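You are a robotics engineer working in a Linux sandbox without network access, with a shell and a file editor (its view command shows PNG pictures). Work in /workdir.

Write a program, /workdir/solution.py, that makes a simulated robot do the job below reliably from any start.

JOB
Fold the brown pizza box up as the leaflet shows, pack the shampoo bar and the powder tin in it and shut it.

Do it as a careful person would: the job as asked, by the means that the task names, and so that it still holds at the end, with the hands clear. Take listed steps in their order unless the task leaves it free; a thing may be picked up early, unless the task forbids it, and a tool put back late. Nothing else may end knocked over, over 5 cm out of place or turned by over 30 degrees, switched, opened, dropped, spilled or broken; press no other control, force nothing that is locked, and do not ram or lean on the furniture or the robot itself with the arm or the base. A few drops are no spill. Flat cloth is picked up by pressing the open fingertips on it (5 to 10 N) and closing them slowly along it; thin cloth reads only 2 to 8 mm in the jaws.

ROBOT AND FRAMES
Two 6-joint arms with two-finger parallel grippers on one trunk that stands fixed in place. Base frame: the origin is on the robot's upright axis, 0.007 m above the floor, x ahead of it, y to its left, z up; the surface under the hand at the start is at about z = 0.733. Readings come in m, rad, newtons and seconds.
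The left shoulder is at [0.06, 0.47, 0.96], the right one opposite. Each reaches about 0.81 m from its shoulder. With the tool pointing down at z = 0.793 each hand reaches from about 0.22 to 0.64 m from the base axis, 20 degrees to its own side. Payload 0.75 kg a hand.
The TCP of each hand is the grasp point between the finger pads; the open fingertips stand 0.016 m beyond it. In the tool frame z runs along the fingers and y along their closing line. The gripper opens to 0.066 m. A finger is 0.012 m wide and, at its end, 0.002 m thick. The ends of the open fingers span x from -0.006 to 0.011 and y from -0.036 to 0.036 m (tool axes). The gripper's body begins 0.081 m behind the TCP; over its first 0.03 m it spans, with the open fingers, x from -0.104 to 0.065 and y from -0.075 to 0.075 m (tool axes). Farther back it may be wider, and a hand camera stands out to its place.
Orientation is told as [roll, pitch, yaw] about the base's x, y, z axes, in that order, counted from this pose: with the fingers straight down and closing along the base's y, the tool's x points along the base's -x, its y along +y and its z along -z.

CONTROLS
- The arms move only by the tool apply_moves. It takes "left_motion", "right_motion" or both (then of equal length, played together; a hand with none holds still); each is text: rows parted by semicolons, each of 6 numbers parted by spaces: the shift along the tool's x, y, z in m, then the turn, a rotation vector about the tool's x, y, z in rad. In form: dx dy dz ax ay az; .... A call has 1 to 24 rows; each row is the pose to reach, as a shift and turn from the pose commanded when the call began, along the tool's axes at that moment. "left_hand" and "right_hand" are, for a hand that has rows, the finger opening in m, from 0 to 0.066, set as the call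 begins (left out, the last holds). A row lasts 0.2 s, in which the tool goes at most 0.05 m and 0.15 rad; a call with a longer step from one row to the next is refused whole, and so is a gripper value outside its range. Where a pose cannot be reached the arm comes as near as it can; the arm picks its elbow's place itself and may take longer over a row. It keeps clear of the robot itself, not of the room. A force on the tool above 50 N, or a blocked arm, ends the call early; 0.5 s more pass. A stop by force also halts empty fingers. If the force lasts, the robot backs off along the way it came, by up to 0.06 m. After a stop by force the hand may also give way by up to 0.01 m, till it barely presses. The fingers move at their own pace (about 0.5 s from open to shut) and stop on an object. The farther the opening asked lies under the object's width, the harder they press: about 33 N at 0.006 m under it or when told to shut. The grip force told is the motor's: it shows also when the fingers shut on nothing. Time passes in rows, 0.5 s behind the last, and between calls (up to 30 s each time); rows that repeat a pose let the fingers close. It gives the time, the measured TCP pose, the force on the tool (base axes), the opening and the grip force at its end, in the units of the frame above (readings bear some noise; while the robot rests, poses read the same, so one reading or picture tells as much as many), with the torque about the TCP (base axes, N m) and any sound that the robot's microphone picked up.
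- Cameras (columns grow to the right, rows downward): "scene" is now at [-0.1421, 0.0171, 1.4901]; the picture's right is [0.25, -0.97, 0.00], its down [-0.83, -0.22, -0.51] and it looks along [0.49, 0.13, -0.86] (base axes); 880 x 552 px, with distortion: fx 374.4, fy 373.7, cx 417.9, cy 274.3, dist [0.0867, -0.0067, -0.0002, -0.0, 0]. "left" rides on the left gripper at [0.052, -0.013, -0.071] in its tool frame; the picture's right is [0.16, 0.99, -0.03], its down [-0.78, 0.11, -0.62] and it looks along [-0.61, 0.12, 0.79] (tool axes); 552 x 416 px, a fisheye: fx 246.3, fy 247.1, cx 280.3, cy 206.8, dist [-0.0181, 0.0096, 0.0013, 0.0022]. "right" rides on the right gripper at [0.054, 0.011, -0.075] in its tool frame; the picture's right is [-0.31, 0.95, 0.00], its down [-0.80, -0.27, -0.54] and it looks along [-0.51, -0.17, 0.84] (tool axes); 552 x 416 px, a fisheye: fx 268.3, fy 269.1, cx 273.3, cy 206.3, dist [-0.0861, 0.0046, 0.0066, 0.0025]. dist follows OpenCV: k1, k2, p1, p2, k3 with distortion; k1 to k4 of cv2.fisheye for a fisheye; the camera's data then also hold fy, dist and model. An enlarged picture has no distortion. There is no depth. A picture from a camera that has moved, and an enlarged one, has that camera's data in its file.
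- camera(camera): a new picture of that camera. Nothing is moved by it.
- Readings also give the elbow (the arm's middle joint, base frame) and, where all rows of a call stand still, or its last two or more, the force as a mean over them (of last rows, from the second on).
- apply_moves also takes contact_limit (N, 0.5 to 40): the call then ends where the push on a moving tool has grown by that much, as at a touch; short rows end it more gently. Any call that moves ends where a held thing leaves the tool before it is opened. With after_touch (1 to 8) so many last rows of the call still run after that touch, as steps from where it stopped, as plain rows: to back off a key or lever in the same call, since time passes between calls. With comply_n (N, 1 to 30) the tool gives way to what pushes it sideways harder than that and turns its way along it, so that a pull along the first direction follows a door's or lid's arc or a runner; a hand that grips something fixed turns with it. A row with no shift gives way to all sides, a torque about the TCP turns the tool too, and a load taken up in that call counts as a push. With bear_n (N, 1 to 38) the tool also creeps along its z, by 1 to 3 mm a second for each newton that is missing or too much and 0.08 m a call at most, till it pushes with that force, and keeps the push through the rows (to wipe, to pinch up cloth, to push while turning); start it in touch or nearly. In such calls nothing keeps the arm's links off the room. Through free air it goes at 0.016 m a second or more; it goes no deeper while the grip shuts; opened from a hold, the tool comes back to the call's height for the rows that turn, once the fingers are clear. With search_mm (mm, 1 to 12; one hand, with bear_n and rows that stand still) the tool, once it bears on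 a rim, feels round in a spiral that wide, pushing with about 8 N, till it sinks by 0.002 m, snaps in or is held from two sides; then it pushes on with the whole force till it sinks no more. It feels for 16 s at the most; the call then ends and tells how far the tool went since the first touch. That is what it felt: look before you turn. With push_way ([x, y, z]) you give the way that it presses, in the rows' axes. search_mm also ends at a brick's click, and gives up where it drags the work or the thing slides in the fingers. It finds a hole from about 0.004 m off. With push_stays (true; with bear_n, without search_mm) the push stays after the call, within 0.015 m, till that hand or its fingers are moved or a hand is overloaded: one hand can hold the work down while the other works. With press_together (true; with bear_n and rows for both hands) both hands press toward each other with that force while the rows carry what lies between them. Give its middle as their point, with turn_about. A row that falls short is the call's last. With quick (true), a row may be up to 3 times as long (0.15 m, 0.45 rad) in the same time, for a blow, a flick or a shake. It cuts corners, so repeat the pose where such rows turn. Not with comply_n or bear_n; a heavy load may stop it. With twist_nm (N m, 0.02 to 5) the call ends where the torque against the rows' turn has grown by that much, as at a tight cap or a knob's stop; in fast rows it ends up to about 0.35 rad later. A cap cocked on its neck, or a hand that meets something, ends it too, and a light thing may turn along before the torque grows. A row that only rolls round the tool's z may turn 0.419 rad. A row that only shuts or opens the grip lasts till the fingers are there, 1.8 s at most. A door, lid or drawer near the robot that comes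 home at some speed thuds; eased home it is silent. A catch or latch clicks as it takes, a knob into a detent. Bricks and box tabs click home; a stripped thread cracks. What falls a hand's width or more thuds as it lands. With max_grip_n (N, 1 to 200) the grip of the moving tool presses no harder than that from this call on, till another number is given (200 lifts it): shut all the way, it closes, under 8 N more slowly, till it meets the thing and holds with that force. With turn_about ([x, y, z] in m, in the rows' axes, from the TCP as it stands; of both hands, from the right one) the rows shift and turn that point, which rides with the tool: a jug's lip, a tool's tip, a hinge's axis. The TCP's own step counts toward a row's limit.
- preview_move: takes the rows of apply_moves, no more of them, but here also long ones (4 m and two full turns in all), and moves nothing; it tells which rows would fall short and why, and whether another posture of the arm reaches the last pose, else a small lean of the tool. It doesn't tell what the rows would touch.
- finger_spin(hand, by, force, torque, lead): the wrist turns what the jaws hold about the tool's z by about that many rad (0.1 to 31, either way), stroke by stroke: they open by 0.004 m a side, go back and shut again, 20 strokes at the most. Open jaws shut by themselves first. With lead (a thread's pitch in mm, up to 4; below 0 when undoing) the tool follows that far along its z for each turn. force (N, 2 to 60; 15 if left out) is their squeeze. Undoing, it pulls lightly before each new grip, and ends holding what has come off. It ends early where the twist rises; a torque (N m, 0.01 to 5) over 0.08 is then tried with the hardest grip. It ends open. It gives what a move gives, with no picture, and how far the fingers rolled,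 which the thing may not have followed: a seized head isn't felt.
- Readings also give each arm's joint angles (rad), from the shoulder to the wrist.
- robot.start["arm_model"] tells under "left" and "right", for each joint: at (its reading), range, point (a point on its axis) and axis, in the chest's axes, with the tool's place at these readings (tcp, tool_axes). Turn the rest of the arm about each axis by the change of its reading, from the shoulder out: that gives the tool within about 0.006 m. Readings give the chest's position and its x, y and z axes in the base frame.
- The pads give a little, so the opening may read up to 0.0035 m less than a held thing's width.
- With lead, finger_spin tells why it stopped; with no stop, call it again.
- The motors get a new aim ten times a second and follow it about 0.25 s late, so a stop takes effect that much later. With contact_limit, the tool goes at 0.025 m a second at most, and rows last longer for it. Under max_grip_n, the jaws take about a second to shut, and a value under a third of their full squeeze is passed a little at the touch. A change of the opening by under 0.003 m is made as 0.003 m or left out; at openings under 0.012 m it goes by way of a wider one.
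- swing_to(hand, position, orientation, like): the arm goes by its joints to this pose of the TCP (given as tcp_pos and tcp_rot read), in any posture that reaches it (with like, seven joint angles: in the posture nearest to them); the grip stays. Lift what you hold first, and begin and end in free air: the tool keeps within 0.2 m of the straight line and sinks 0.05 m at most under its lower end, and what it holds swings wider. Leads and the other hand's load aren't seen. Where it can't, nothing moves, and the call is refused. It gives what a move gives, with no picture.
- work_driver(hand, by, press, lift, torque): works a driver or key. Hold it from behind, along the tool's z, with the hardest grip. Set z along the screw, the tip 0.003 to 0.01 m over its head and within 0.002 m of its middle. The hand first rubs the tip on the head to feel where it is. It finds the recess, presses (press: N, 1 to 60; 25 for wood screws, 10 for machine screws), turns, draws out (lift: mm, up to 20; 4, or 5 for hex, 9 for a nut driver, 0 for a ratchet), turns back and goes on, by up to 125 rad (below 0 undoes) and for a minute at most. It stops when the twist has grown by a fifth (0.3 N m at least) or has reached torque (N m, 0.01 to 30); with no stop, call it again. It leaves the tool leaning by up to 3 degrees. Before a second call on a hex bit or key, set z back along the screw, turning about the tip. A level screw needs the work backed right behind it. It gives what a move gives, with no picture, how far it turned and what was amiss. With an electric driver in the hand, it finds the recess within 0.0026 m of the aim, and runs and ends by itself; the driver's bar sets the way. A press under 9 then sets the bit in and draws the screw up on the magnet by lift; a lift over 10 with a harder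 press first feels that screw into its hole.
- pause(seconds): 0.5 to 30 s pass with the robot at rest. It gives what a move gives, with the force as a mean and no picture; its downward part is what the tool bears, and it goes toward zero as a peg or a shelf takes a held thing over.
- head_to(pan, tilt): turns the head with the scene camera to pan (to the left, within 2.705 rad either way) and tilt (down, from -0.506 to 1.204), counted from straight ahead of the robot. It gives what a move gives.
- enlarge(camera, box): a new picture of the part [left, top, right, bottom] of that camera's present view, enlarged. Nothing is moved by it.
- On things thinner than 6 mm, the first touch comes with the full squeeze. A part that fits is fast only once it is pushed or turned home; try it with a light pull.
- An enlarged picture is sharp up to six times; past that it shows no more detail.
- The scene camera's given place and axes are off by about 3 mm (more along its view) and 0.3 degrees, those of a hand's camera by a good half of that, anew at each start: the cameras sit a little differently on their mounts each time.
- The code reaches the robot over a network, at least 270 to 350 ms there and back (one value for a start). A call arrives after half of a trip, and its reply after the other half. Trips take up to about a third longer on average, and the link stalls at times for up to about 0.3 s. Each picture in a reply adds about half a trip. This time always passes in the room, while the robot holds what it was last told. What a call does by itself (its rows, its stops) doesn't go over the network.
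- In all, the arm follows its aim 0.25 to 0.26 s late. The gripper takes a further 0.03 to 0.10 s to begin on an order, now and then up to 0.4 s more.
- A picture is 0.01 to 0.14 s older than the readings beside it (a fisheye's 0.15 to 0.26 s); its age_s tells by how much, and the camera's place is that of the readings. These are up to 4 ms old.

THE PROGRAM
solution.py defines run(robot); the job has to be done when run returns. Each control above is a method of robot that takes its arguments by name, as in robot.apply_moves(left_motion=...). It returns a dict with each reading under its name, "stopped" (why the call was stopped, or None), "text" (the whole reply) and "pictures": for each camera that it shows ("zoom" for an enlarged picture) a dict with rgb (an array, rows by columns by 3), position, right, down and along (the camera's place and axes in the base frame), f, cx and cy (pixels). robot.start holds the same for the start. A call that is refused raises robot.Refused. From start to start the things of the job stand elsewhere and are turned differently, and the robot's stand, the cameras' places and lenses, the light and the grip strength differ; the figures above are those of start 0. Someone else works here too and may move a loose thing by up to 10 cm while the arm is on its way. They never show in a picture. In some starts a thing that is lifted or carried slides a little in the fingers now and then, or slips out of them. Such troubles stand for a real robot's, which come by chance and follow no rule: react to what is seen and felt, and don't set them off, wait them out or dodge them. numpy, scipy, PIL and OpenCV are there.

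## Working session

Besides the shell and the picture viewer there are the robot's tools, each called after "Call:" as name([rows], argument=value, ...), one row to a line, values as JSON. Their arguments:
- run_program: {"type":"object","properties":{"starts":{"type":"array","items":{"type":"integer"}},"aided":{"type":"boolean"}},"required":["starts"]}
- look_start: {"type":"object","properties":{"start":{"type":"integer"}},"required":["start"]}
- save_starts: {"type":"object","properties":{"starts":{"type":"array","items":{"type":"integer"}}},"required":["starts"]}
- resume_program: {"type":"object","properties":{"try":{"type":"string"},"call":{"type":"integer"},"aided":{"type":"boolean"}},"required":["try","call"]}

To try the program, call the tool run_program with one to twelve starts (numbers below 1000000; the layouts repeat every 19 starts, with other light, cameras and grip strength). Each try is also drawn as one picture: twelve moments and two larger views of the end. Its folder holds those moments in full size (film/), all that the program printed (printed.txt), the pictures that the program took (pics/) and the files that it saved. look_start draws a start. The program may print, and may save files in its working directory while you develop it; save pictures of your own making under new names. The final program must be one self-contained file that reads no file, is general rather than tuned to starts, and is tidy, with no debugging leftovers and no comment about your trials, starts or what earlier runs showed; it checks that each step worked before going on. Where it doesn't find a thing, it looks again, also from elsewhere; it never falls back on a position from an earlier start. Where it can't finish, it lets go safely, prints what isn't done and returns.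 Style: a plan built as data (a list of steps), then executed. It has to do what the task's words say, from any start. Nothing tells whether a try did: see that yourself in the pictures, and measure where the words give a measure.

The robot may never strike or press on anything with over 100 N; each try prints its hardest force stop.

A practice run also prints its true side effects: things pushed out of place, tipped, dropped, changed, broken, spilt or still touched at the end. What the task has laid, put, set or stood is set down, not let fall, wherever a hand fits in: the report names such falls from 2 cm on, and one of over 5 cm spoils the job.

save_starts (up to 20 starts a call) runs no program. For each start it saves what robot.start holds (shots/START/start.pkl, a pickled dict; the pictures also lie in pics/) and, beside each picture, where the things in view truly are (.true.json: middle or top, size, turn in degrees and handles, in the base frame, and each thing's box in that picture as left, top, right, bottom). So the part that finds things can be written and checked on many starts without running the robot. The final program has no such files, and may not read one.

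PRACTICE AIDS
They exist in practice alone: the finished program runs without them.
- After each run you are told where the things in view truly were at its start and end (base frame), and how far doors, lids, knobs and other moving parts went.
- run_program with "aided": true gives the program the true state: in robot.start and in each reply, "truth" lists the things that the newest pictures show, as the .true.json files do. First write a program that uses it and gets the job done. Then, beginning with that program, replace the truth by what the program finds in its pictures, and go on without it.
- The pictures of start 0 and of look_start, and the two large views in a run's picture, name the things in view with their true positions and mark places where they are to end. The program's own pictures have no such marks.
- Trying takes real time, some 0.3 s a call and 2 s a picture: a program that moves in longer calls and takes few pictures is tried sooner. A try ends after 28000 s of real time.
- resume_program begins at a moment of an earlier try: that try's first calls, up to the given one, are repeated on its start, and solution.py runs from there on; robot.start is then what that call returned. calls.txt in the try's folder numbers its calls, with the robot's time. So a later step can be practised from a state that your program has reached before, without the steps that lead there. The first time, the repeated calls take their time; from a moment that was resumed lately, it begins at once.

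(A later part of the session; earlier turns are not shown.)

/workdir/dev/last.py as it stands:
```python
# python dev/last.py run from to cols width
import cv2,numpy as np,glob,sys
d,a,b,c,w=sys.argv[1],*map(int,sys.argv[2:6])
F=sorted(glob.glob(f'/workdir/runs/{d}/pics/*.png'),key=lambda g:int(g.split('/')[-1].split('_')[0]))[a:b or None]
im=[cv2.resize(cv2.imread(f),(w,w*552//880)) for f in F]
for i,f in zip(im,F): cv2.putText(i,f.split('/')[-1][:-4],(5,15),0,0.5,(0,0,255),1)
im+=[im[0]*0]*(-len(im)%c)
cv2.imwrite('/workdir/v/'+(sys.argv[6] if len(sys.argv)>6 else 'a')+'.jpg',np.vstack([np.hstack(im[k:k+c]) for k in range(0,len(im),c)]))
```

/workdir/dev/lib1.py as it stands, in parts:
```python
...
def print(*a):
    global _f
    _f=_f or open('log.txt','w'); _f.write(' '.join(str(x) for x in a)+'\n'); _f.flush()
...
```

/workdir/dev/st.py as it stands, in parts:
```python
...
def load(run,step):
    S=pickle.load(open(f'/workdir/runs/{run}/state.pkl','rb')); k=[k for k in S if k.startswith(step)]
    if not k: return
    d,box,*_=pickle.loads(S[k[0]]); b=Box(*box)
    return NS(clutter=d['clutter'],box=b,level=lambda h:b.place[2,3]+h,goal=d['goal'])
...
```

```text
truly, at the end (base frame, m): brown pizza box middle [0.375, -0.05, 0.733], turned -177.0 degrees; shampoo bar middle [0.35, -0.054, 0.744], turned 92.0 degrees; brown pizza box inside top [0.375, -0.052, 0.734], turned -177.0 degrees; powder tin middle [0.378, 0.234, 0.746], turned 151.0 degrees; brown pizza box lid flap middle [0.387, -0.282, 0.86], turned to 59.7 degrees (shut 90.0, open 0.0); brown pizza box right lid wing middle [0.307, -0.221, 0.816], turned to 90.4 degrees (shut 90.0, open 0.0); brown pizza box lid middle [0.384, -0.226, 0.799], turned to 5.8 degrees (shut 90.0, open 0.0);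 brown pizza box left lid wing middle [0.46, -0.214, 0.816], turned to 91.0 degrees (shut 90.0, open 0.0); laundry tub middle [0.598, 0.442, 0.774], turned -90.0 degrees; checked towel middle [0.62, 0.464, 0.764], its own corners [[0.514, 0.451, 0.736], [0.585, 0.367, 0.742], [0.751, 0.558, 0.817], [0.548, 0.432, 0.803]], 18% lying open; goods tray middle [0.425, 0.244, 0.737], turned 74.0 degrees
truly, parts that move: brown pizza box right side turns from 90 (shut) to 0 (open) degrees: -0 at the start, -0 to 139.3 on the way, 89.8 at the end; brown pizza box right back ear turns from 90 (shut) to 0 (open) degrees: 0 at the start, -9.4 to 153.6 on the way, 84.4 at the end; brown pizza box back wall turns from 90 (shut) to 0 (open) degrees: -0 at the start, -2.9 to 89.1 on the way, 30 at the end; brown pizza box right front ear turns from 90 (shut) to 0 (open) degrees: -0 at the start, -9.5 to 151.4 on the way, 89.6 at the end; brown pizza box front wall turns from 90 (shut) to 0 (open) degrees: -0 at the start, -2.1 to 90.7 on the way, 89.4 at the end; brown pizza box inner wall turns from 90 (shut) to 0 (open) degrees: 0 at the start, 0 to 106.4 on the way, 84.3 at the end; brown pizza box right lid wing turns from 90 (shut) to 0 (open) degrees: 0 at the start, 0 to 164.5 on the way, 90.4 at the end; brown pizza box wall top turns from 90 (shut) to 0 (open) degrees: -0 at the start, -0 to 98.1 on the way, 94.8 at the end
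Trying to pack the tin: the tin is no longer where it was.
Trying to pack the tin: the tin is no longer where it was.
Trying to pack the tin: the tin is no longer where it was.
Trying to pack the tin: the tin is no longer where it was.
Trying to pack the tin: the tin is no longer where it was.
Trying to pack the tin: the tin is no longer where it was.
Not done: pack the tin; crease the lid; shut the lid.

start 206: the program ran to its end; ended at 1521 s after 741 calls; force stops 0; side effects: none; picture: runs/116_start206/film.png
truly, at the start (base frame, m): brown pizza box middle [0.402, -0.064, 0.751], turned -156.0 degrees; shampoo bar middle [0.327, 0.215, 0.762], turned -5.0 degrees; brown pizza box inside top [0.402, -0.065, 0.752], turned -156.0 degrees; powder tin middle [0.401, 0.265, 0.763], turned 77.0 degrees; brown pizza box right side middle [0.305, -0.107, 0.751], turned to -0.0 degrees (shut 90.0, open 0.0); brown pizza box right front ear middle [0.263, -0.014, 0.751], turned to -0.0 degrees (shut 90.0, open 0.0); brown pizza box front wall middle [0.36, 0.028, 0.751], turned to -0.0 degrees (shut 90.0, open 0.0); brown pizza box right back ear middle [0.347, -0.198, 0.751], turned to 0.0 degrees (shut 90.0, open 0.0); brown pizza box back wall middle [0.443, -0.155, 0.751], turned to -0.0 degrees (shut 90.0, open 0.0); brown pizza box wall top middle [0.349, 0.053, 0.751], turned to -0.0 degrees (shut 90.0, open 0.0); brown pizza box inner wall middle [0.338, 0.078, 0.751], turned to 0.0 degrees (shut 90.0, open 0.0); brown pizza box left side middle [0.498, -0.02, 0.751], turned to -0.0 degrees (shut 90.0, open 0.0); goods tray middle [0.349, 0.238, 0.755], turned -66.0 degrees; brown pizza box left front ear middle [0.456, 0.073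, 0.751], turned to -0.0 degrees (shut 90.0, open 0.0); brown pizza box left back ear middle [0.539, -0.111, 0.751], turned to 0.0 degrees (shut 90.0, open 0.0); brown pizza box right lid wing middle [0.397, -0.284, 0.751], turned to 0.0 degrees (shut 90.0, open 0.0)
truly, at the end (base frame, m): brown pizza box middle [0.358, -0.038, 0.751], turned -178.0 degrees; shampoo bar middle [0.335, -0.027, 0.762], turned 92.0 degrees; brown pizza box inside top [0.358, -0.04, 0.752], turned -178.0 degrees; powder tin middle [0.397, -0.051, 0.763], turned 66.0 degrees; laundry tub middle [0.493, 0.53, 0.791], turned -75.0 degrees; checked towel middle [0.507, 0.557, 0.783], its own corners [[0.422, 0.519, 0.754], [0.506, 0.456, 0.762], [0.611, 0.678, 0.835], [0.441, 0.508, 0.816]], 18% lying open; goods tray middle [0.349, 0.238, 0.755], turned -66.0 degrees
truly, parts that move: brown pizza box right side turns from 90 (shut) to 0 (open) degrees: -0 at the start, -0 to 140 on the way, 89.8 at the end; brown pizza box right front ear turns from 90 (shut) to 0 (open) degrees: -0 at the start, -12.8 to 150.8 on the way, 89.6 at the end; brown pizza box front wall turns from 90 (shut) to 0 (open) degrees: -0 at the start, -5 to 91.1 on the way, 89.4 at the end; brown pizza box right back ear turns from 90 (shut) to 0 (open) degrees: 0 at the start, -12.8 to 154 on the way, 89.4 at the end; brown pizza box back wall turns from 90 (shut) to 0 (open) degrees: -0 at the start, -2.2 to 90.5 on the way, 87.5 at the end; brown pizza box wall top turns from 90 (shut) to 0 (open) degrees: -0 at the start, -0.1 to 98 on the way, 94.9 at the end; brown pizza box inner wall turns from 90 (shut) to 0 (open) degrees: 0 at the start, 0 to 105.8 on the way, 84.2 at the end; brown pizza box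 left side turns from 90 (shut) to 0 (open) degrees: -0 at the start, -0 to 147.8 on the way, 89.8 at the end
The box is folded, packed and shut.

start 207: the program ran to its end; ended at 1468 s after 748 calls; force stops 0; side effects: none; picture: runs/116_start207/film.png
truly, at the start (base frame, m): brown pizza box middle [0.448, -0.227, 0.737], turned -152.0 degrees; shampoo bar middle [0.377, 0.07, 0.75], turned -54.0 degrees; brown pizza box inside top [0.448, -0.229, 0.738], turned -152.0 degrees; powder tin middle [0.473, 0.06, 0.749], turned 175.0 degrees; goods tray middle [0.421, 0.056, 0.741], turned -95.0 degrees; brown pizza box inner wall middle [0.375, -0.09, 0.737], turned to 0.0 degrees (shut 90.0, open 0.0); brown pizza box wall top middle [0.388, -0.114, 0.737], turned to -0.0 degrees (shut 90.0, open 0.0); brown pizza box right side middle [0.354, -0.276, 0.737], turned to -0.0 degrees (shut 90.0, open 0.0); brown pizza box front wall middle [0.401, -0.138, 0.737], turned to -0.0 degrees (shut 90.0, open 0.0); brown pizza box right back ear middle [0.401, -0.365, 0.737], turned to 0.0 degrees (shut 90.0, open 0.0); brown pizza box left front ear middle [0.493, -0.087, 0.737], turned to -0.0 degrees (shut 90.0, open 0.0); brown pizza box right front ear middle [0.307, -0.186, 0.737], turned to -0.0 degrees (shut 90.0, open 0.0); brown pizza box back wall middle [0.495, -0.316, 0.737], turned to -0.0 degrees (shut 90.0, open 0.0); brown pizza box right lid wing middle [0.456, -0.448, 0.737], turned to 0.0 degrees (shut 90.0, open 0.0); brown pizza box lid middle [0.539, -0.401, 0.737], turned to 0.0 degrees (shut 90.0, open 0.0); brown pizza box left side middle [0.541, -0.178, 0.737], turned to -0.0 degrees (shut 90.0, open 0.0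)
truly, at the end (base frame, m): brown pizza box middle [0.376, -0.108, 0.737], turned 179.0 degrees; shampoo bar middle [0.35, -0.092, 0.749], turned -89.0 degrees; brown pizza box inside top [0.376, -0.11, 0.738], turned 179.0 degrees; brown pizza box right back ear middle [0.32, -0.181, 0.761], turned to 89.4 degrees (shut 90.0, open 0.0); brown pizza box back wall middle [0.375, -0.186, 0.761], turned to 87.5 degrees (shut 90.0, open 0.0); brown pizza box left back ear middle [0.43, -0.182, 0.761], turned to 89.4 degrees (shut 90.0, open 0.0); checked towel middle [0.613, 0.347, 0.766], its own corners [[0.53, 0.32, 0.74], [0.596, 0.255, 0.752], [0.736, 0.432, 0.81], [0.549, 0.301, 0.779]], 18% lying open; laundry tub middle [0.594, 0.321, 0.78], turned -85.0 degrees
truly, parts that move: brown pizza box inner wall turns from 90 (shut) to 0 (open) degrees: 0 at the start, 0 to 110.2 on the way, 86.7 at the end; brown pizza box wall top turns from 90 (shut) to 0 (open) degrees: -0 at the start, -0.1 to 98 on the way, 92.5 at the end; brown pizza box right side turns from 90 (shut) to 0 (open) degrees: -0 at the start, -0 to 139.6 on the way, 89.6 at the end; brown pizza box front wall turns from 90 (shut) to 0 (open) degrees: -0 at the start, -1.9 to 90.8 on the way, 89.4 at the end; brown pizza box right back ear turns from 90 (shut) to 0 (open) degrees: 0 at the start, -12.4 to 153.5 on the way, 89.4 at the end; brown pizza box left front ear turns from 90 (shut) to 0 (open) degrees: -0 at the start, -27.6 to 152.4 on the way, 89.6 at the end; brown pizza box right front ear turns from 90 (shut) to 0 (open) degrees: -0 at the start, -12.4 to 151.5 on the way, 89.6 at the end; brown pizza box back wall turns from 90 (shut) to 0 (open) degrees: -0 at the start,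 -1.7 to 90.6 on the way, 87.5 at the end
The box is folded, packed and shut.

start 208: the program ran to its end; ended at 1499 s after 761 calls; force stops 0; side effects: none; picture: runs/116_start208/film.png
truly, at the start (base frame, m): brown pizza box middle [0.345, -0.057, 0.734], turned -154.0 degrees; shampoo bar middle [0.299, 0.353, 0.747], turned -17.0 degrees; brown pizza box inside top [0.346, -0.059, 0.736], turned -154.0 degrees; powder tin middle [0.415, 0.307, 0.747], turned 126.0 degrees; brown pizza box right side middle [0.25, -0.103, 0.734], turned to -0.0 degrees (shut 90.0, open 0.0); brown pizza box front wall middle [0.301, 0.034, 0.734], turned to -0.0 degrees (shut 90.0, open 0.0); brown pizza box right front ear middle [0.206, -0.011, 0.734], turned to -0.0 degrees (shut 90.0, open 0.0); brown pizza box wall top middle [0.289, 0.058, 0.734], turned to -0.0 degrees (shut 90.0, open 0.0); brown pizza box inner wall middle [0.278, 0.083, 0.734], turned to 0.0 degrees (shut 90.0, open 0.0); brown pizza box right back ear middle [0.294, -0.193, 0.734], turned to 0.0 degrees (shut 90.0, open 0.0); brown pizza box back wall middle [0.389, -0.148, 0.734], turned to -0.0 degrees (shut 90.0, open 0.0); brown pizza box left side middle [0.44, -0.011, 0.734], turned to -0.0 degrees (shut 90.0, open 0.0); brown pizza box left front ear middle [0.395, 0.081, 0.734], turned to -0.0 degrees (shut 90.0, open 0.0); goods tray middle [0.35, 0.326, 0.739], turned -100.0 degrees; brown pizza box left back ear middle [0.484, -0.101, 0.734], turned to 0.0 degrees (shut 90.0, open 0.0); brown pizza box lid middle [0.431, -0.234, 0.734], turned to 0.0 degrees (shut 90.0, open 0.0)
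truly, at the end (base frame, m): brown pizza box middle [0.422, -0.185, 0.734], turned -156.0 degrees; shampoo bar middle [0.302, 0.358, 0.747], turned -16.0 degrees; brown pizza box inside top [0.423, -0.186, 0.736], turned -156.0 degrees; powder tin middle [0.418, 0.303, 0.747], turned 125.0 degrees; brown pizza box right lid wing middle [0.424, -0.372, 0.814], turned to 94.1 degrees (shut 90.0, open 0.0); brown pizza box lid flap middle [0.521, -0.402, 0.854], turned to 59.2 degrees (shut 90.0, open 0.0); laundry tub middle [0.483, 0.549, 0.774], turned -77.0 degrees; checked towel middle [0.5, 0.581, 0.764], its own corners [[0.415, 0.548, 0.737], [0.496, 0.474, 0.749], [0.605, 0.696, 0.824], [0.437, 0.527, 0.798]], 17% lying open; brown pizza box lid middle [0.496, -0.347, 0.797], turned to -0.4 degrees (shut 90.0, open 0.0); goods tray middle [0.353, 0.323, 0.739], turned -101.0 degrees; brown pizza box right back ear middle [0.404, -0.276, 0.758], turned to 84.7 degrees (shut 90.0, open 0.0); brown pizza box left lid wing middle [0.562, -0.31, 0.814], turned to 93.0 degrees (shut 90.0, open 0.0); brown pizza box right side middle [0.348, -0.219, 0.758], turned to 89.8 degrees (shut 90.0, open 0.0); brown pizza box back wall middle [0.462, -0.273, 0.747], turned to 32.0 degrees (shut 90.0, open 0.0); brown pizza box left back ear middle [0.503, -0.231, 0.758], turned to 84.7 degrees (shut 90.0, open 0.0)
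truly, parts that move: brown pizza box right side turns from 90 (shut) to 0 (open) degrees: -0 at the start, -0 to 136.9 on the way, 89.8 at the end; brown pizza box front wall turns from 90 (shut) to 0 (open) degrees: -0 at the start, -4.1 to 90.7 on the way, 89.4 at the end; brown pizza box right front ear turns from 90 (shut) to 0 (open) degrees: -0 at the start, -6.1 to 148.7 on the way, 89.6 at the end; brown pizza box wall top turns from 90 (shut) to 0 (open) degrees: -0 at the start, -0 to 97.2 on the way, 94.2 at the end; brown pizza box inner wall turns from 90 (shut) to 0 (open) degrees: 0 at the start, 0 to 108.5 on the way, 85 at the end; brown pizza box right back ear turns from 90 (shut) to 0 (open) degrees: 0 at the start, -6.1 to 153.6 on the way, 84.7 at the end; brown pizza box back wall turns from 90 (shut) to 0 (open) degrees: -0 at the start, -1.5 to 89.9 on the way, 32 at the end; brown pizza box left side turns from 90 (shut) to 0 (open) degrees: -0 at the start, -0 to 149.7 on the way, 89.8 at the end
Trying to pack the bar: the bar has slipped out of the fingers.
Trying to pack the bar: the check did not pass.
Trying to pack the bar: the check did not pass.
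Trying to pack the bar: neither hand can carry the bar to the box.
Trying to pack the bar: neither hand can carry the bar to the box.
Trying to pack the bar: neither hand can carry the bar to the box.
Not done: pack the bar; pack the tin; crease the lid; shut the lid.

start 209: the program ran to its end; ended at 1453 s after 711 calls; force stops 0; side effects: none; picture: runs/116_start209/film.png
truly, at the start (base frame, m): brown pizza box middle [0.433, -0.114, 0.735], turned 138.0 degrees; shampoo bar middle [0.553, 0.135, 0.748], turned -179.0 degrees; brown pizza box inside top [0.432, -0.115, 0.736], turned 138.0 degrees; powder tin middle [0.465, 0.15, 0.747], turned 108.0 degrees; brown pizza box back wall middle [0.366, -0.189, 0.735], turned to -0.0 degrees (shut 90.0, open 0.0); goods tray middle [0.517, 0.164, 0.739], turned 79.0 degrees; brown pizza box right front ear middle [0.422, 0.033, 0.735], turned to -0.0 degrees (shut 90.0, open 0.0); brown pizza box lid middle [0.303, -0.261, 0.735], turned to 0.0 degrees (shut 90.0, open 0.0); brown pizza box left back ear middle [0.445, -0.258, 0.735], turned to 0.0 degrees (shut 90.0, open 0.0); brown pizza box right back ear middle [0.287, -0.119, 0.735], turned to 0.0 degrees (shut 90.0, open 0.0); brown pizza box left lid wing middle [0.372, -0.326, 0.735], turned to 0.0 degrees (shut 90.0, open 0.0); brown pizza box right lid wing middle [0.229, -0.2, 0.735], turned to 0.0 degrees (shut 90.0, open 0.0); brown pizza box left side middle [0.512, -0.184, 0.735], turned to -0.0 degrees (shut 90.0, open 0.0); brown pizza box right side middle [0.354, -0.043, 0.735], turned to -0.0 degrees (shut 90.0, open 0.0); brown pizza box lid flap middle [0.242, -0.329, 0.735], turned to 0.0 degrees (shut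 90.0, open 0.0); brown pizza box inner wall middle [0.536, 0.003, 0.735], turned to 0.0 degrees (shut 90.0, open 0.0)
truly, at the end (base frame, m): brown pizza box middle [0.359, -0.044, 0.735], turned -176.0 degrees; shampoo bar middle [0.338, -0.049, 0.747], turned 93.0 degrees; brown pizza box inside top [0.359, -0.046, 0.736], turned -176.0 degrees; powder tin middle [0.399, -0.073, 0.746], turned -157.0 degrees
truly, parts that move: brown pizza box back wall turns from 90 (shut) to 0 (open) degrees: -0 at the start, -1.5 to 90.5 on the way, 87.5 at the end; brown pizza box right front ear turns from 90 (shut) to 0 (open) degrees: -0 at the start, -19.5 to 148.4 on the way, 89.6 at the end; brown pizza box lid turns from 90 (shut) to 0 (open) degrees: 0 at the start, -0.3 to 95.1 on the way, 95.1 at the end; brown pizza box left back ear turns from 90 (shut) to 0 (open) degrees: 0 at the start, -16.4 to 154.5 on the way, 89.4 at the end; brown pizza box right back ear turns from 90 (shut) to 0 (open) degrees: 0 at the start, -19.4 to 153.8 on the way, 89.4 at the end; brown pizza box left lid wing turns from 90 (shut) to 0 (open) degrees: 0 at the start, -0.1 to 162.9 on the way, 89.7 at the end; brown pizza box right lid wing turns from 90 (shut) to 0 (open) degrees: 0 at the start, -0.6 to 169.3 on the way, 95 at the end; brown pizza box left side turns from 90 (shut) to 0 (open) degrees: -0 at the start, -0 to 142.1 on the way, 89.8 at the end
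The box is folded, packed and shut.

start 210: the program ran to its end; ended at 1526 s after 761 calls; force stops 0; side effects: none; picture: runs/116_start210/film.png
truly, at the start (base frame, m): brown pizza box middle [0.339, -0.315, 0.747], turned 152.0 degrees; shampoo bar middle [0.501, -0.033, 0.759], turned 137.0 degrees; brown pizza box inside top [0.338, -0.317, 0.749], turned 152.0 degrees; powder tin middle [0.408, -0.048, 0.759], turned 92.0 degrees; brown pizza box left side middle [0.433, -0.364, 0.747], turned to -0.0 degrees (shut 90.0, open 0.0); brown pizza box left back ear middle [0.386, -0.453, 0.747], turned to 0.0 degrees (shut 90.0, open 0.0); brown pizza box back wall middle [0.292, -0.404, 0.747], turned to -0.0 degrees (shut 90.0, open 0.0); brown pizza box left front ear middle [0.48, -0.273, 0.747], turned to -0.0 degrees (shut 90.0, open 0.0); leaflet middle [0.645, -0.35, 0.879], turned -111.0 degrees; brown pizza box left lid wing middle [0.331, -0.536, 0.747], turned to 0.0 degrees (shut 90.0, open 0.0); brown pizza box front wall middle [0.386, -0.226, 0.747], turned to -0.0 degrees (shut 90.0, open 0.0); brown pizza box lid middle [0.248, -0.489, 0.747], turned to 0.0 degrees (shut 90.0, open 0.0); brown pizza box wall top middle [0.399, -0.202, 0.747], turned to -0.0 degrees (shut 90.0, open 0.0); brown pizza box right side middle [0.246, -0.266, 0.747], turned to -0.0 degrees (shut 90.0, open 0.0); brown pizza box right back ear middle [0.199, -0.355, 0.747], turned to 0.0 degrees (shut 90.0, open 0.0); brown pizza box inner wall middle [0.411, -0.178, 0.747], turned to 0.0 degrees (shut 90.0, open 0.0)
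truly, at the end (base frame, m): brown pizza box middle [0.364, -0.189, 0.747], turned 173.0 degrees; shampoo bar middle [0.339, -0.179, 0.759], turned 82.0 degrees; brown pizza box inside top [0.364, -0.191, 0.749], turned 173.0 degrees; powder tin middle [0.401, -0.197, 0.758], turned 84.0 degrees; brown pizza box back wall middle [0.354, -0.267, 0.772], turned to 87.3 degrees (shut 90.0, open 0.0); brown pizza box right back ear middle [0.301, -0.256, 0.771], turned to 89.4 degrees (shut 90.0, open 0.0); brown pizza box left back ear middle [0.409, -0.269, 0.771], turned to 89.4 degrees (shut 90.0, open 0.0); brown pizza box lid middle [0.363, -0.197, 0.797], turned to 91.5 degrees (shut 90.0, open 0.0); brown pizza box right lid wing middle [0.287, -0.184, 0.779], turned to 89.7 degrees (shut 90.0, open 0.0); brown pizza box right side middle [0.283, -0.179, 0.772], turned to 89.7 degrees (shut 90.0, open 0.0); brown pizza box left lid wing middle [0.44, -0.203, 0.779], turned to 90.6 degrees (shut 90.0, open 0.0); brown pizza box left side middle [0.445, -0.2, 0.772], turned to 89.7 degrees (shut 90.0, open 0.0); leaflet middle [0.649, -0.35, 0.879], turned -110.0 degrees
truly, parts that move: brown pizza box left side turns from 90 (shut) to 0 (open) degrees: -0 at the start, -0 to 143.8 on the way, 89.7 at the end; brown pizza box left back ear turns from 90 (shut) to 0 (open) degrees: 0 at the start, -28.1 to 155.6 on the way, 89.4 at the end; brown pizza box back wall turns from 90 (shut) to 0 (open) degrees: -0 at the start, -2.6 to 90.6 on the way, 87.3 at the end; brown pizza box left front ear turns from 90 (shut) to 0 (open) degrees: -0 at the start, -28.1 to 151.8 on the way, 89.6 at the end; brown pizza box left lid wing turns from 90 (shut) to 0 (open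) degrees: 0 at the start, 0 to 163.3 on the way, 90.6 at the end; brown pizza box front wall turns from 90 (shut) to 0 (open) degrees: -0 at the start, -2.9 to 90.6 on the way, 89.4 at the end; brown pizza box lid turns from 90 (shut) to 0 (open) degrees: 0 at the start, -2.7 to 91.6 on the way, 91.5 at the end; brown pizza box wall top turns from 90 (shut) to 0 (open) degrees: -0 at the start, -0.1 to 97.5 on the way, 94.4 at the end
The box is folded, packed and shut.

start 211: the program ran to its end; ended at 1485 s after 725 calls; force stops 0; side effects: none; picture: runs/116_start211/film.png
truly, at the start (base frame, m): brown pizza box middle [0.41, -0.067, 0.741], turned 177.0 degrees; shampoo bar middle [0.423, 0.24, 0.754], turned 81.0 degrees; brown pizza box inside top [0.41, -0.069, 0.742], turned 177.0 degrees; powder tin middle [0.528, 0.192, 0.752], turned -56.0 degrees; brown pizza box right side middle [0.304, -0.061, 0.741], turned to -0.0 degrees (shut 90.0, open 0.0); brown pizza box right back ear middle [0.299, -0.161, 0.741], turned to 0.0 degrees (shut 90.0, open 0.0); brown pizza box right front ear middle [0.31, 0.041, 0.741], turned to -0.0 degrees (shut 90.0, open 0.0); goods tray middle [0.478, 0.224, 0.745], turned -106.0 degrees; brown pizza box inner wall middle [0.419, 0.088, 0.741], turned to 0.0 degrees (shut 90.0, open 0.0); brown pizza box back wall middle [0.404, -0.167, 0.741], turned to -0.0 degrees (shut 90.0, open 0.0); brown pizza box front wall middle [0.416, 0.034, 0.741], turned to -0.0 degrees (shut 90.0, open 0.0); brown pizza box wall top middle [0.417, 0.061, 0.741], turned to -0.0 degrees (shut 90.0, open 0.0); brown pizza box right lid wing middle [0.304, -0.26, 0.741], turned to 0.0 degrees (shut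 90.0, open 0.0); brown pizza box lid middle [0.399, -0.263, 0.741], turned to 0.0 degrees (shut 90.0, open 0.0); brown pizza box left side middle [0.515, -0.073, 0.741], turned to -0.0 degrees (shut 90.0, open 0.0); brown pizza box left back ear middle [0.51, -0.173, 0.741], turned to 0.0 degrees (shut 90.0, open 0.0)
truly, at the end (base frame, m): brown pizza box middle [0.365, -0.046, 0.741], turned -176.0 degrees; brown pizza box inside top [0.365, -0.048, 0.742], turned -176.0 degrees; powder tin middle [0.4, -0.053, 0.752], turned -51.0 degrees; laundry tub middle [0.564, 0.444, 0.783], turned -90.0 degrees; checked towel middle [0.588, 0.465, 0.766], its own corners [[0.5, 0.453, 0.744], [0.562, 0.376, 0.755], [0.712, 0.522, 0.809], [0.506, 0.431, 0.802]], 18% lying open; teal t-shirt middle [0.558, -0.74, 0.775], its own corners (two of the hem, then the upper outer ends) [[0.572, -0.822, 0.745], [0.554, -0.753, 0.745], [0.662, -0.693, 0.744], [0.484, -0.797, 0.744]], the middle of its top edge [0.583, -0.662, 0.749], 19% lying open; goods tray middle [0.478, 0.224, 0.745], turned -106.0 degrees; laundry tub middle [0.567, -0.748, 0.783], turned -90.0 degrees
truly, parts that move: brown pizza box right side turns from 90 (shut) to 0 (open) degrees: -0 at the start, -0 to 141.2 on the way, 89.8 at the end; brown pizza box right back ear turns from 90 (shut) to 0 (open) degrees: 0 at the start, -13.8 to 153.7 on the way, 89.4 at the end; brown pizza box right front ear turns from 90 (shut) to 0 (open) degrees: -0 at the start, -13.8 to 149 on the way, 89.6 at the end; brown pizza box inner wall turns from 90 (shut) to 0 (open) degrees: 0 at the start, 0 to 110.3 on the way, 84.3 at the end; brown pizza box back wall turns from 90 (shut) to 0 (open) degrees: -0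 at the start, -2.4 to 90.6 on the way, 87.5 at the end; brown pizza box front wall turns from 90 (shut) to 0 (open) degrees: -0 at the start, -2.8 to 90.7 on the way, 89.4 at the end; brown pizza box wall top turns from 90 (shut) to 0 (open) degrees: -0 at the start, -0 to 97.3 on the way, 94.9 at the end; brown pizza box right lid wing turns from 90 (shut) to 0 (open) degrees: 0 at the start, 0 to 168.5 on the way, 92.3 at the end
The box is folded, packed and shut.

start 212: the program ran to its end; ended at 1482 s after 753 calls; force stops 0; side effects: none; picture: runs/116_start212/film.png
truly, at the start (base frame, m): brown pizza box middle [0.338, -0.251, 0.735], turned 169.0 degrees; shampoo bar middle [0.469, 0.029, 0.747], turned -21.0 degrees; brown pizza box inside top [0.338, -0.253, 0.736], turned 169.0 degrees; powder tin middle [0.381, -0.008, 0.746], turned -105.0 degrees; leaflet middle [0.622, -0.367, 0.866], turned -82.0 degrees; brown pizza box left back ear middle [0.423, -0.37, 0.735], turned to 0.0 degrees (shut 90.0, open 0.0); brown pizza box left side middle [0.442, -0.272, 0.735], turned to -0.0 degrees (shut 90.0, open 0.0); brown pizza box back wall middle [0.319, -0.35, 0.735], turned to -0.0 degrees (shut 90.0, open 0.0); brown pizza box left lid wing middle [0.394, -0.465, 0.735], turned to 0.0 degrees (shut 90.0, open 0.0); goods tray middle [0.431, 0.026, 0.739], turned 106.0 degrees; brown pizza box lid middle [0.301, -0.444, 0.735], turned to 0.0 degrees (shut 90.0, open 0.0); brown pizza box left front ear middle [0.462, -0.171, 0.735], turned to -0.0 degrees (shut 90.0, open 0.0); brown pizza box inner wall middle [0.368, -0.099, 0.735], turned to 0.0 degrees (shut 90.0, open 0.0); brown pizza box wall top middle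 [0.363, -0.126, 0.735], turned to -0.0 degrees (shut 90.0, open 0.0); brown pizza box front wall middle [0.358, -0.152, 0.735], turned to -0.0 degrees (shut 90.0, open 0.0); brown pizza box right back ear middle [0.216, -0.329, 0.735], turned to 0.0 degrees (shut 90.0, open 0.0)
truly, at the end (base frame, m): brown pizza box middle [0.351, -0.148, 0.735], turned 180.0 degrees; shampoo bar middle [0.329, -0.143, 0.746], turned -90.0 degrees; brown pizza box inside top [0.351, -0.15, 0.736], turned 180.0 degrees; powder tin middle [0.385, -0.165, 0.746], turned -43.0 degrees; brown pizza box right back ear middle [0.296, -0.221, 0.759], turned to 89.4 degrees (shut 90.0, open 0.0); brown pizza box back wall middle [0.35, -0.226, 0.759], turned to 87.5 degrees (shut 90.0, open 0.0); brown pizza box left back ear middle [0.405, -0.222, 0.759], turned to 89.4 degrees (shut 90.0, open 0.0); leaflet middle [0.622, -0.367, 0.866], turned -82.0 degrees; brown pizza box lid middle [0.351, -0.155, 0.779], turned to 95.1 degrees (shut 90.0, open 0.0); checked towel middle [0.585, 0.288, 0.763], its own corners [[0.5, 0.272, 0.738], [0.553, 0.192, 0.755], [0.714, 0.371, 0.819], [0.537, 0.242, 0.776]], 17% lying open; brown pizza box right lid wing middle [0.275, -0.152, 0.761], turned to 92.0 degrees (shut 90.0, open 0.0); laundry tub middle [0.561, 0.265, 0.774], turned -91.0 degrees; brown pizza box right side middle [0.269, -0.147, 0.759], turned to 89.7 degrees (shut 90.0, open 0.0)
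truly, parts that move: brown pizza box left back ear turns from 90 (shut) to 0 (open) degrees: 0 at the start, -14.4 to 155.2 on the way, 89.4 at the end; brown pizza box left side turns from 90 (shut) to 0 (open) degrees: -0 at the start, -0 to 140.2 on the way, 89.7 at the end; brown pizza box back wall turns from 90 (shut) to 0 (open) degrees: -0 at the start, -3 to 90.5 on the way, 87.5 at the end; brown pizza box left lid wing turns from 90 (shut) to 0 (open) degrees: 0 at the start, -0.1 to 161.5 on the way, 88.9 at the end; brown pizza box lid turns from 90 (shut) to 0 (open) degrees: 0 at the start, -0.1 to 95.1 on the way, 95.1 at the end; brown pizza box left front ear turns from 90 (shut) to 0 (open) degrees: -0 at the start, -14.4 to 151.3 on the way, 89.6 at the end; brown pizza box inner wall turns from 90 (shut) to 0 (open) degrees: 0 at the start, 0 to 106.2 on the way, 86 at the end; brown pizza box wall top turns from 90 (shut) to 0 (open) degrees: -0 at the start, -0.1 to 96.9 on the way, 93.2 at the end
Trying to pack the tin: the tin has slipped out of the fingers.
The box is folded, packed and shut.

start 213: the program ran to its end; ended at 1440 s after 707 calls; force stops 0; side effects: none; picture: runs/116_start213/film.png
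truly, at the start (base frame, m): brown pizza box middle [0.344, -0.149, 0.746], turned 175.0 degrees; shampoo bar middle [0.433, 0.139, 0.759], turned 73.0 degrees; brown pizza box inside top [0.344, -0.151, 0.748], turned 175.0 degrees; powder tin middle [0.422, 0.228, 0.759], turned 35.0 degrees; brown pizza box inner wall middle [0.358, 0.005, 0.746], turned to 0.0 degrees (shut 90.0, open 0.0); brown pizza box wall top middle [0.356, -0.022, 0.746], turned to -0.0 degrees (shut 90.0, open 0.0); brown pizza box right side middle [0.239, -0.14, 0.746], turned to -0.0 degrees (shut 90.0, open 0.0); brown pizza box front wall middle [0.353, -0.049, 0.746], turned to -0.0 degrees (shut 90.0, open 0.0); goods tray middle [0.444, 0.186, 0.751], turned 0.0 degrees; brown pizza box back wall middle [0.335, -0.25, 0.746], turned to -0.0 degrees (shut 90.0, open 0.0); brown pizza box left side middle [0.449, -0.159, 0.746], turned to -0.0 degrees (shut 90.0, open 0.0); brown pizza box right front ear middle [0.248, -0.038, 0.746], turned to -0.0 degrees (shut 90.0, open 0.0); brown pizza box right back ear middle [0.23, -0.24, 0.746], turned to 0.0 degrees (shut 90.0, open 0.0); brown pizza box left front ear middle [0.458, -0.057, 0.746], turned to -0.0 degrees (shut 90.0, open 0.0); brown pizza box left back ear middle [0.44, -0.259, 0.746], turned to 0.0 degrees (shut 90.0, open 0.0); brown pizza box lid middle [0.326, -0.345, 0.746], turned to 0.0 degrees (shut 90.0, open 0.0)
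truly, at the end (base frame, m): brown pizza box middle [0.364, -0.038, 0.746], turned -177.0 degrees; shampoo bar middle [0.341, -0.024, 0.758], turned 92.0 degrees; brown pizza box inside top [0.364, -0.039, 0.748], turned -177.0 degrees; powder tin middle [0.402, -0.071, 0.758], turned -7.0 degrees; laundry tub middle [0.637, 0.403, 0.786], turned -91.0 degrees; checked towel middle [0.653, 0.427, 0.777], its own corners [[0.564, 0.415, 0.75], [0.619, 0.329, 0.759], [0.772, 0.508, 0.829], [0.578, 0.393, 0.815]], 18% lying open; goods tray middle [0.443, 0.186, 0.751], turned 0.0 degrees
truly, parts that move: brown pizza box inner wall turns from 90 (shut) to 0 (open) degrees: 0 at the start, 0 to 107.1 on the way, 84.2 at the end; brown pizza box wall top turns from 90 (shut) to 0 (open) degrees: -0 at the start, -0.1 to 98.1 on the way, 94.9 at the end; brown pizza box right side turns from 90 (shut) to 0 (open) degrees: -0 at the start, -0 to 142.1 on the way, 89.8 at the end; brown pizza box front wall turns from 90 (shut) to 0 (open) degrees: -0 at the start, -3.2 to 91 on the way, 89.4 at the end; brown pizza box back wall turns from 90 (shut) to 0 (open) degrees: -0 at the start, -2.6 to 90.5 on the way, 87.6 at the end; brown pizza box left side turns from 90 (shut) to 0 (open) degrees: -0 at the start, -0 to 147 on the way, 89.8 at the end; brown pizza box right front ear turns from 90 (shut) to 0 (open) degrees: -0 at the start, -17.4 to 149 on the way, 89.6 at the end; brown pizza box right back ear turns from 90 (shut) to 0 (open) degrees: 0 at the start, -17.4 to 153.5 on the way, 89.4 at the end
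The box is folded, packed and shut.
```

```bash
cd /workdir; cat src/45_goods_vision.py; ls runs/116_start205/pics/*.png | tail -9 | xargs -n1 basename | tr '\n' ' '; python dev/last.py 116_start205 -8 -2 3 440; ls runs/116_start208/pics/*.png | tail -52 | xargs -n1 basename | sed 's/.png//; s/_zoom/z/' | tr '\n' ' '
```

```text
# ---------------------------------------------------------------------------- seeing the goods
# The finders search a map of the bench that reaches so far (x, y) around a point on the table.

Thing = namedtuple('Thing', 'place size')
GOODS_TOP, TRAY_RIM = 24, 12
TRAY_SIZES = ((174, 212), (100, 124))


def map_of(view, middle, reach, height, grain=1):
    """The logarithm of the colours on a level above the table."""
    return np.log(view.from_above(middle + height * Z, reach, grain).rgb + 15)


def find_bar(view, middle, reach):
    """The bar lies where both its top and its bottom fall within the green silhouette."""
    silhouettes = []
    for height in (GOODS_TOP, 6):
        red, green, blue = cv2.split(blurred(map_of(view, middle, reach, height), 1))
        tint = green - np.maximum(red, blue)
        _, strongest, _, peak = cv2.minMaxLoc(blurred(tint, 3))
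        contrast = strongest - np.percentile(tint, 75)
        cells = np.argwhere(tint > strongest - min(contrast / 2, 0.16))
        cells = cells[np.linalg.norm(cells - peak[::-1], axis=1) < 105]
        if contrast < 0.13 or len(cells) < 300:
            return None
        silhouettes.append(cv2.convexHull(np.float32(cells - reach)))
    area, footprint = cv2.intersectConvexConvex(*silhouettes)
    if area < 2000:
        return None
    centre, (length, width), angle = cv2.minAreaRect(footprint)
    if length < width:
        length, width, angle = width, length, angle + 90
    if 56 < length < 88 and 36 < width < 61:
        return Thing(pose(middle + (*centre, 0), turn(angle * Z)), np.array([length, width]) + 3)
    return None


def find_tin(view, middle, reach):
    """The tin is the most perfect circle of about its size."""
    along_x, along_y = np.gradient(blurred(map_of(view, middle, reach, GOODS_TOP).mean(axis=2), 0.7))
    slope = along_x + 1j * along_y
    trend = slope ** 2 / (np.abs(slope) ** 2 + 0.012 ** 2)
    spokes = np.add.outer(np.arange(-32, 33), 1j * np.arange(-32, 33))
    trials = []
    for radius in np.arange(19, 31):
        ring = np.clip(1.3 - np.abs(np.abs(spokes) - radius), 0, 1)
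        stencil = ring * np.exp(-2j * np.angle(spokes)) / ring.sum()
        _, roundness, _, (y, x) = cv2.minMaxLoc(fftconvolve(trend, stencil, mode='same').real)
        trials.append((roundness, x - reach[0], y - reach[1], 0))
    roundness, *offset = max(trials)
    return Thing(pose(middle + offset), np.array([59, 59])) if roundness > 0.62 else None


def veiled(box, view, points, level):
    """Which points of a level plane show behind the box or right beside it."""
    card = cKDTree(view.onto_level(box.outline(), level))
    return (card.query(points)[0] < 14) | np.isfinite(box.first_hit(view.eye, points))


def outlines(box, view, middle, reach, height, grain):
    """Points of all long, sharp edges but the box's and the robot's, as if at one height."""
    light = map_of(view, middle, reach, height, grain).mean(axis=2)
    sharp = np.abs(blurred(light, 0.8) - blurred(light, 1.8)) > 0.02
    cells = np.argwhere(sharp)
    points = middle + np.insert(cells * grain - reach, 2, height, axis=1)
    foreign = ~veiled(box, view, points, middle[2] + height) & view.shows(points - 14 * X)
    sharp[tuple(cells.T)] = foreign
    _, labels, stats, _ = cv2.connectedComponentsWithStats(
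        cv2.morphologyEx(np.uint8(sharp), cv2.MORPH_CLOSE, np.ones((3, 3))))
    return points[foreign & (stats[labels[tuple(cells.T)], cv2.CC_STAT_AREA] > 120)]


def find_tray(points, middle):
    """The rectangle of a tray's size around a place that takes in most of the outline points."""
    trials, marks = [], np.arange(-180, 181, 2)
    gaps = marks - marks[:, None]
    for angle in range(0, 180, 2):
        local = (points - middle) @ turn(angle * Z)
        pairs = []
        for axis, (least, most) in enumerate(TRAY_SIZES):
            across = local[np.abs(local[:, 1 - axis]) < 60, axis]
            counts = np.sqrt(np.sum(np.abs(across - marks[:, None]) < 3, axis=1))
            fits = (least <= gaps) & (gaps <= most) & (marks > 20) & (marks[:, None] < -20)
            _, count, _, ends = cv2.minMaxLoc((counts + counts[:, None]) * fits)
            pairs.append((count, marks[list(ends)].mean(), np.ptp(marks[list(ends)])))
        counts, centre, size = np.transpose(pairs)
        trials.append((counts.sum(), Thing(pose(middle, turn(angle * Z)) @ pose((*centre, 0)), size)))
    return max(trials, key=lambda trial: trial[0])[1]


817_zoom.png 818_zoom.png 819_zoom.png 820_zoom.png 821_zoom.png 822_zoom.png 823_zoom.png 824_zoom.png 827_left.png 735_left 739z 740_scene 741z 751z 752z 753z 754z 755z 756z 757z 758z 759z 760z 761z 762z 763z 766_left 771z 772_scene 773z 782z 783z 784z 785z 786z 787z 788z 789z 790z 791z 792z 793z 794z 797z 798z 799z 800z 801z 802z 803z 804z 805z 808z 809z 810z 811z 812z 813z 814z 815z 816z 
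```

View /workdir/v/a.jpg

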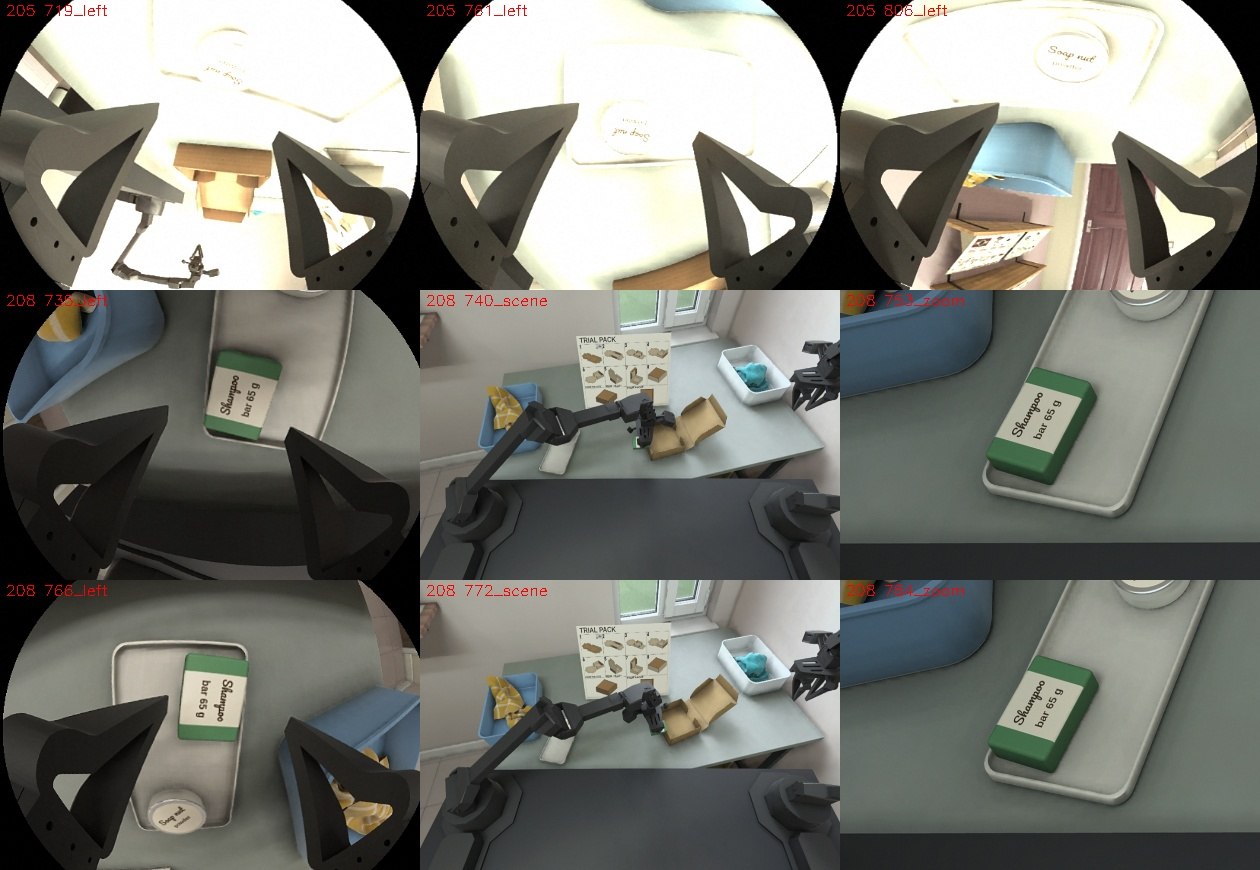

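```bash
cd /workdir && python - <<'EOF'
import cv2,numpy as np,glob
F=sorted(glob.glob('runs/116_start205/pics/*left.png'))[-6:][::2]+['runs/116_start208/pics/%s.png'%n for n in '735_left 740_scene 753_zoom 766_left 772_scene 784_zoom'.split()]
im=[cv2.resize(cv2.imread(f),(420,290)) for f in F]
for i,f in zip(im,F): cv2.putText(i,f[14:17]+' '+f.split('/')[-1][:-4],(5,15),0,0.5,(0,0,255),1)
cv2.imwrite('v/a.jpg',np.vstack([np.hstack(im[k:k+3]) for k in range(0,9,3)]))
EOF
sed -n '682,700p' runs/116_start208/calls.txt | tr '\n' ';'
```

```text
682 1381.2 s enlarge;683 1387.5 s apply_moves;684 1389.1 s apply_moves;685 1391.4 s apply_moves;686 1392.7 s apply_moves;687 1394.3 s apply_moves;688 1396.2 s apply_moves;689 1398.1 s apply_moves;690 1403.8 s apply_moves;691 1408.7 s apply_moves;692 1409.1 s enlarge;693 1410.2 s enlarge;694 1410.8 s enlarge;695 1411.7 s enlarge;696 1412.3 s enlarge;697 1413.3 s enlarge;698 1414.0 s enlarge;699 1414.8 s enlarge;700 1415.3 s enlarge;
```

View /workdir/v/a.jpg

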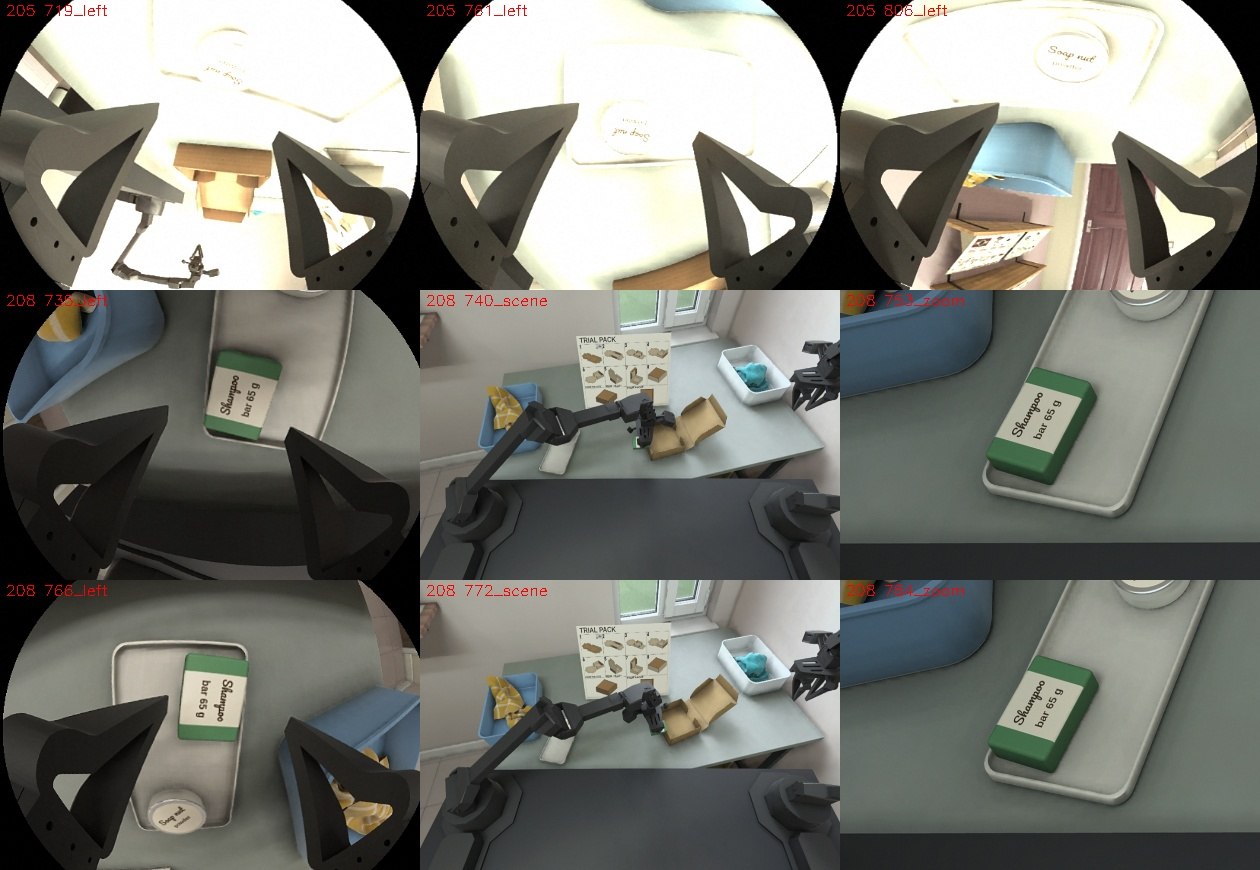

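```bash
cd /workdir && ls runs/116_start208/pics/*.png | tail -78 | head -27 | xargs -n1 basename | sed 's/.png//; s/_zoom/z/' | tr '\n' ' '; python - <<'EOF'
import cv2,numpy as np,glob,json
A=sorted(glob.glob('runs/116_start208/pics/*.png'))
L=[f for f in A if 'left' in f][-3]
i=A.index(L)
F=[L,A[i+1]]+['runs/116_start208/pics/%s_zoom.png'%n for n in '739 741 771 773'.split()]
im=[cv2.resize(cv2.imread(f),(440,276)) for f in F]
for i,f in zip(im,F): cv2.putText(i,f.split('/')[-1][:-4],(5,15),0,0.5,(0,0,255),1)
cv2.imwrite('v/a.jpg',np.vstack([np.hstack(im[k:k+3]) for k in range(0,6,3)]))
for f in [f for f in A if 'left' in f][-3:]:
    j=json.load(open(f[:-3]+'json')); print(np.round(j['position'],3),np.round(j['along'],2))
EOF
```

```text
668z 669z 670z 671z 672z 676z 682z 691z 692z 699z 700z 701z 702z 703z 704z 705z 708_left 721z 722z 723z 724z 725z 726z 728z 729z 730z 735_left [0.247 0.334 0.887] [ 0.6   0.05 -0.8 ]
[0.335 0.337 0.899] [-0.44  0.24 -0.86]
[0.273 0.336 0.893] [ 0.4   0.16 -0.9 ]
```

View /workdir/v/a.jpg

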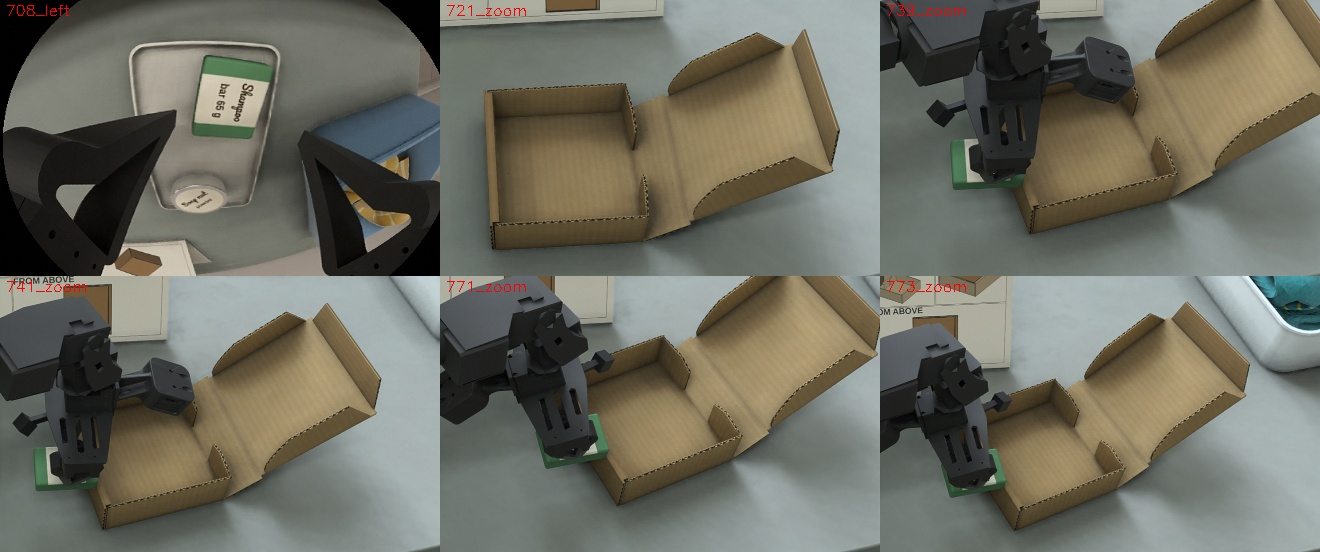

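```bash
cd /workdir && grep -n "camera" runs/116_start208/calls.txt | tail -5 | tr '\n' ';'; sed -n '672,681p' runs/116_start208/calls.txt | tr '\n' ';'; grep -n "pack, (name" -B2 -A1 dev/final_093.py; cat > solution.py <<'EOF'
def run(robot):
    r=robot.camera(camera='scene'); s=robot.start
    print(s['left_tcp_pos'],s['left_tcp_rot'],s['left_gripper_width'],s['stopped'],s['left_joint angles'])
    for t in r['truth']:
        if 'bar' in t['name']: print({k:v for k,v in t.items() if k!='box'})
EOF
```

```text
650:650 1317.9 s camera;676:676 1368.2 s camera;681:681 1380.4 s camera;707:707 1424.4 s camera;713:713 1438.3 s camera;672 1359.1 s apply_moves;673 1364.8 s apply_moves;674 1365.9 s apply_moves;675 1367.8 s apply_moves;676 1368.2 s camera;677 1370.5 s apply_moves;678 1373.1 s apply_moves;679 1378.6 s apply_moves;680 1379.0 s enlarge;681 1380.4 s camera;1924-    Step('see that the front wall holds', clear_view, (), front_locked,
1925-         standing_at(PACKING_STAND), tries=1, setback='roll and lock the front wall'),
1926:    *(Step(f'pack the {name}', pack, (name,), packed(name), tries=6) for name in GOODS),
1927-    Step('crease the lid', crease_lid, (), folded_to('lid', 23, (0, 70)),
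```

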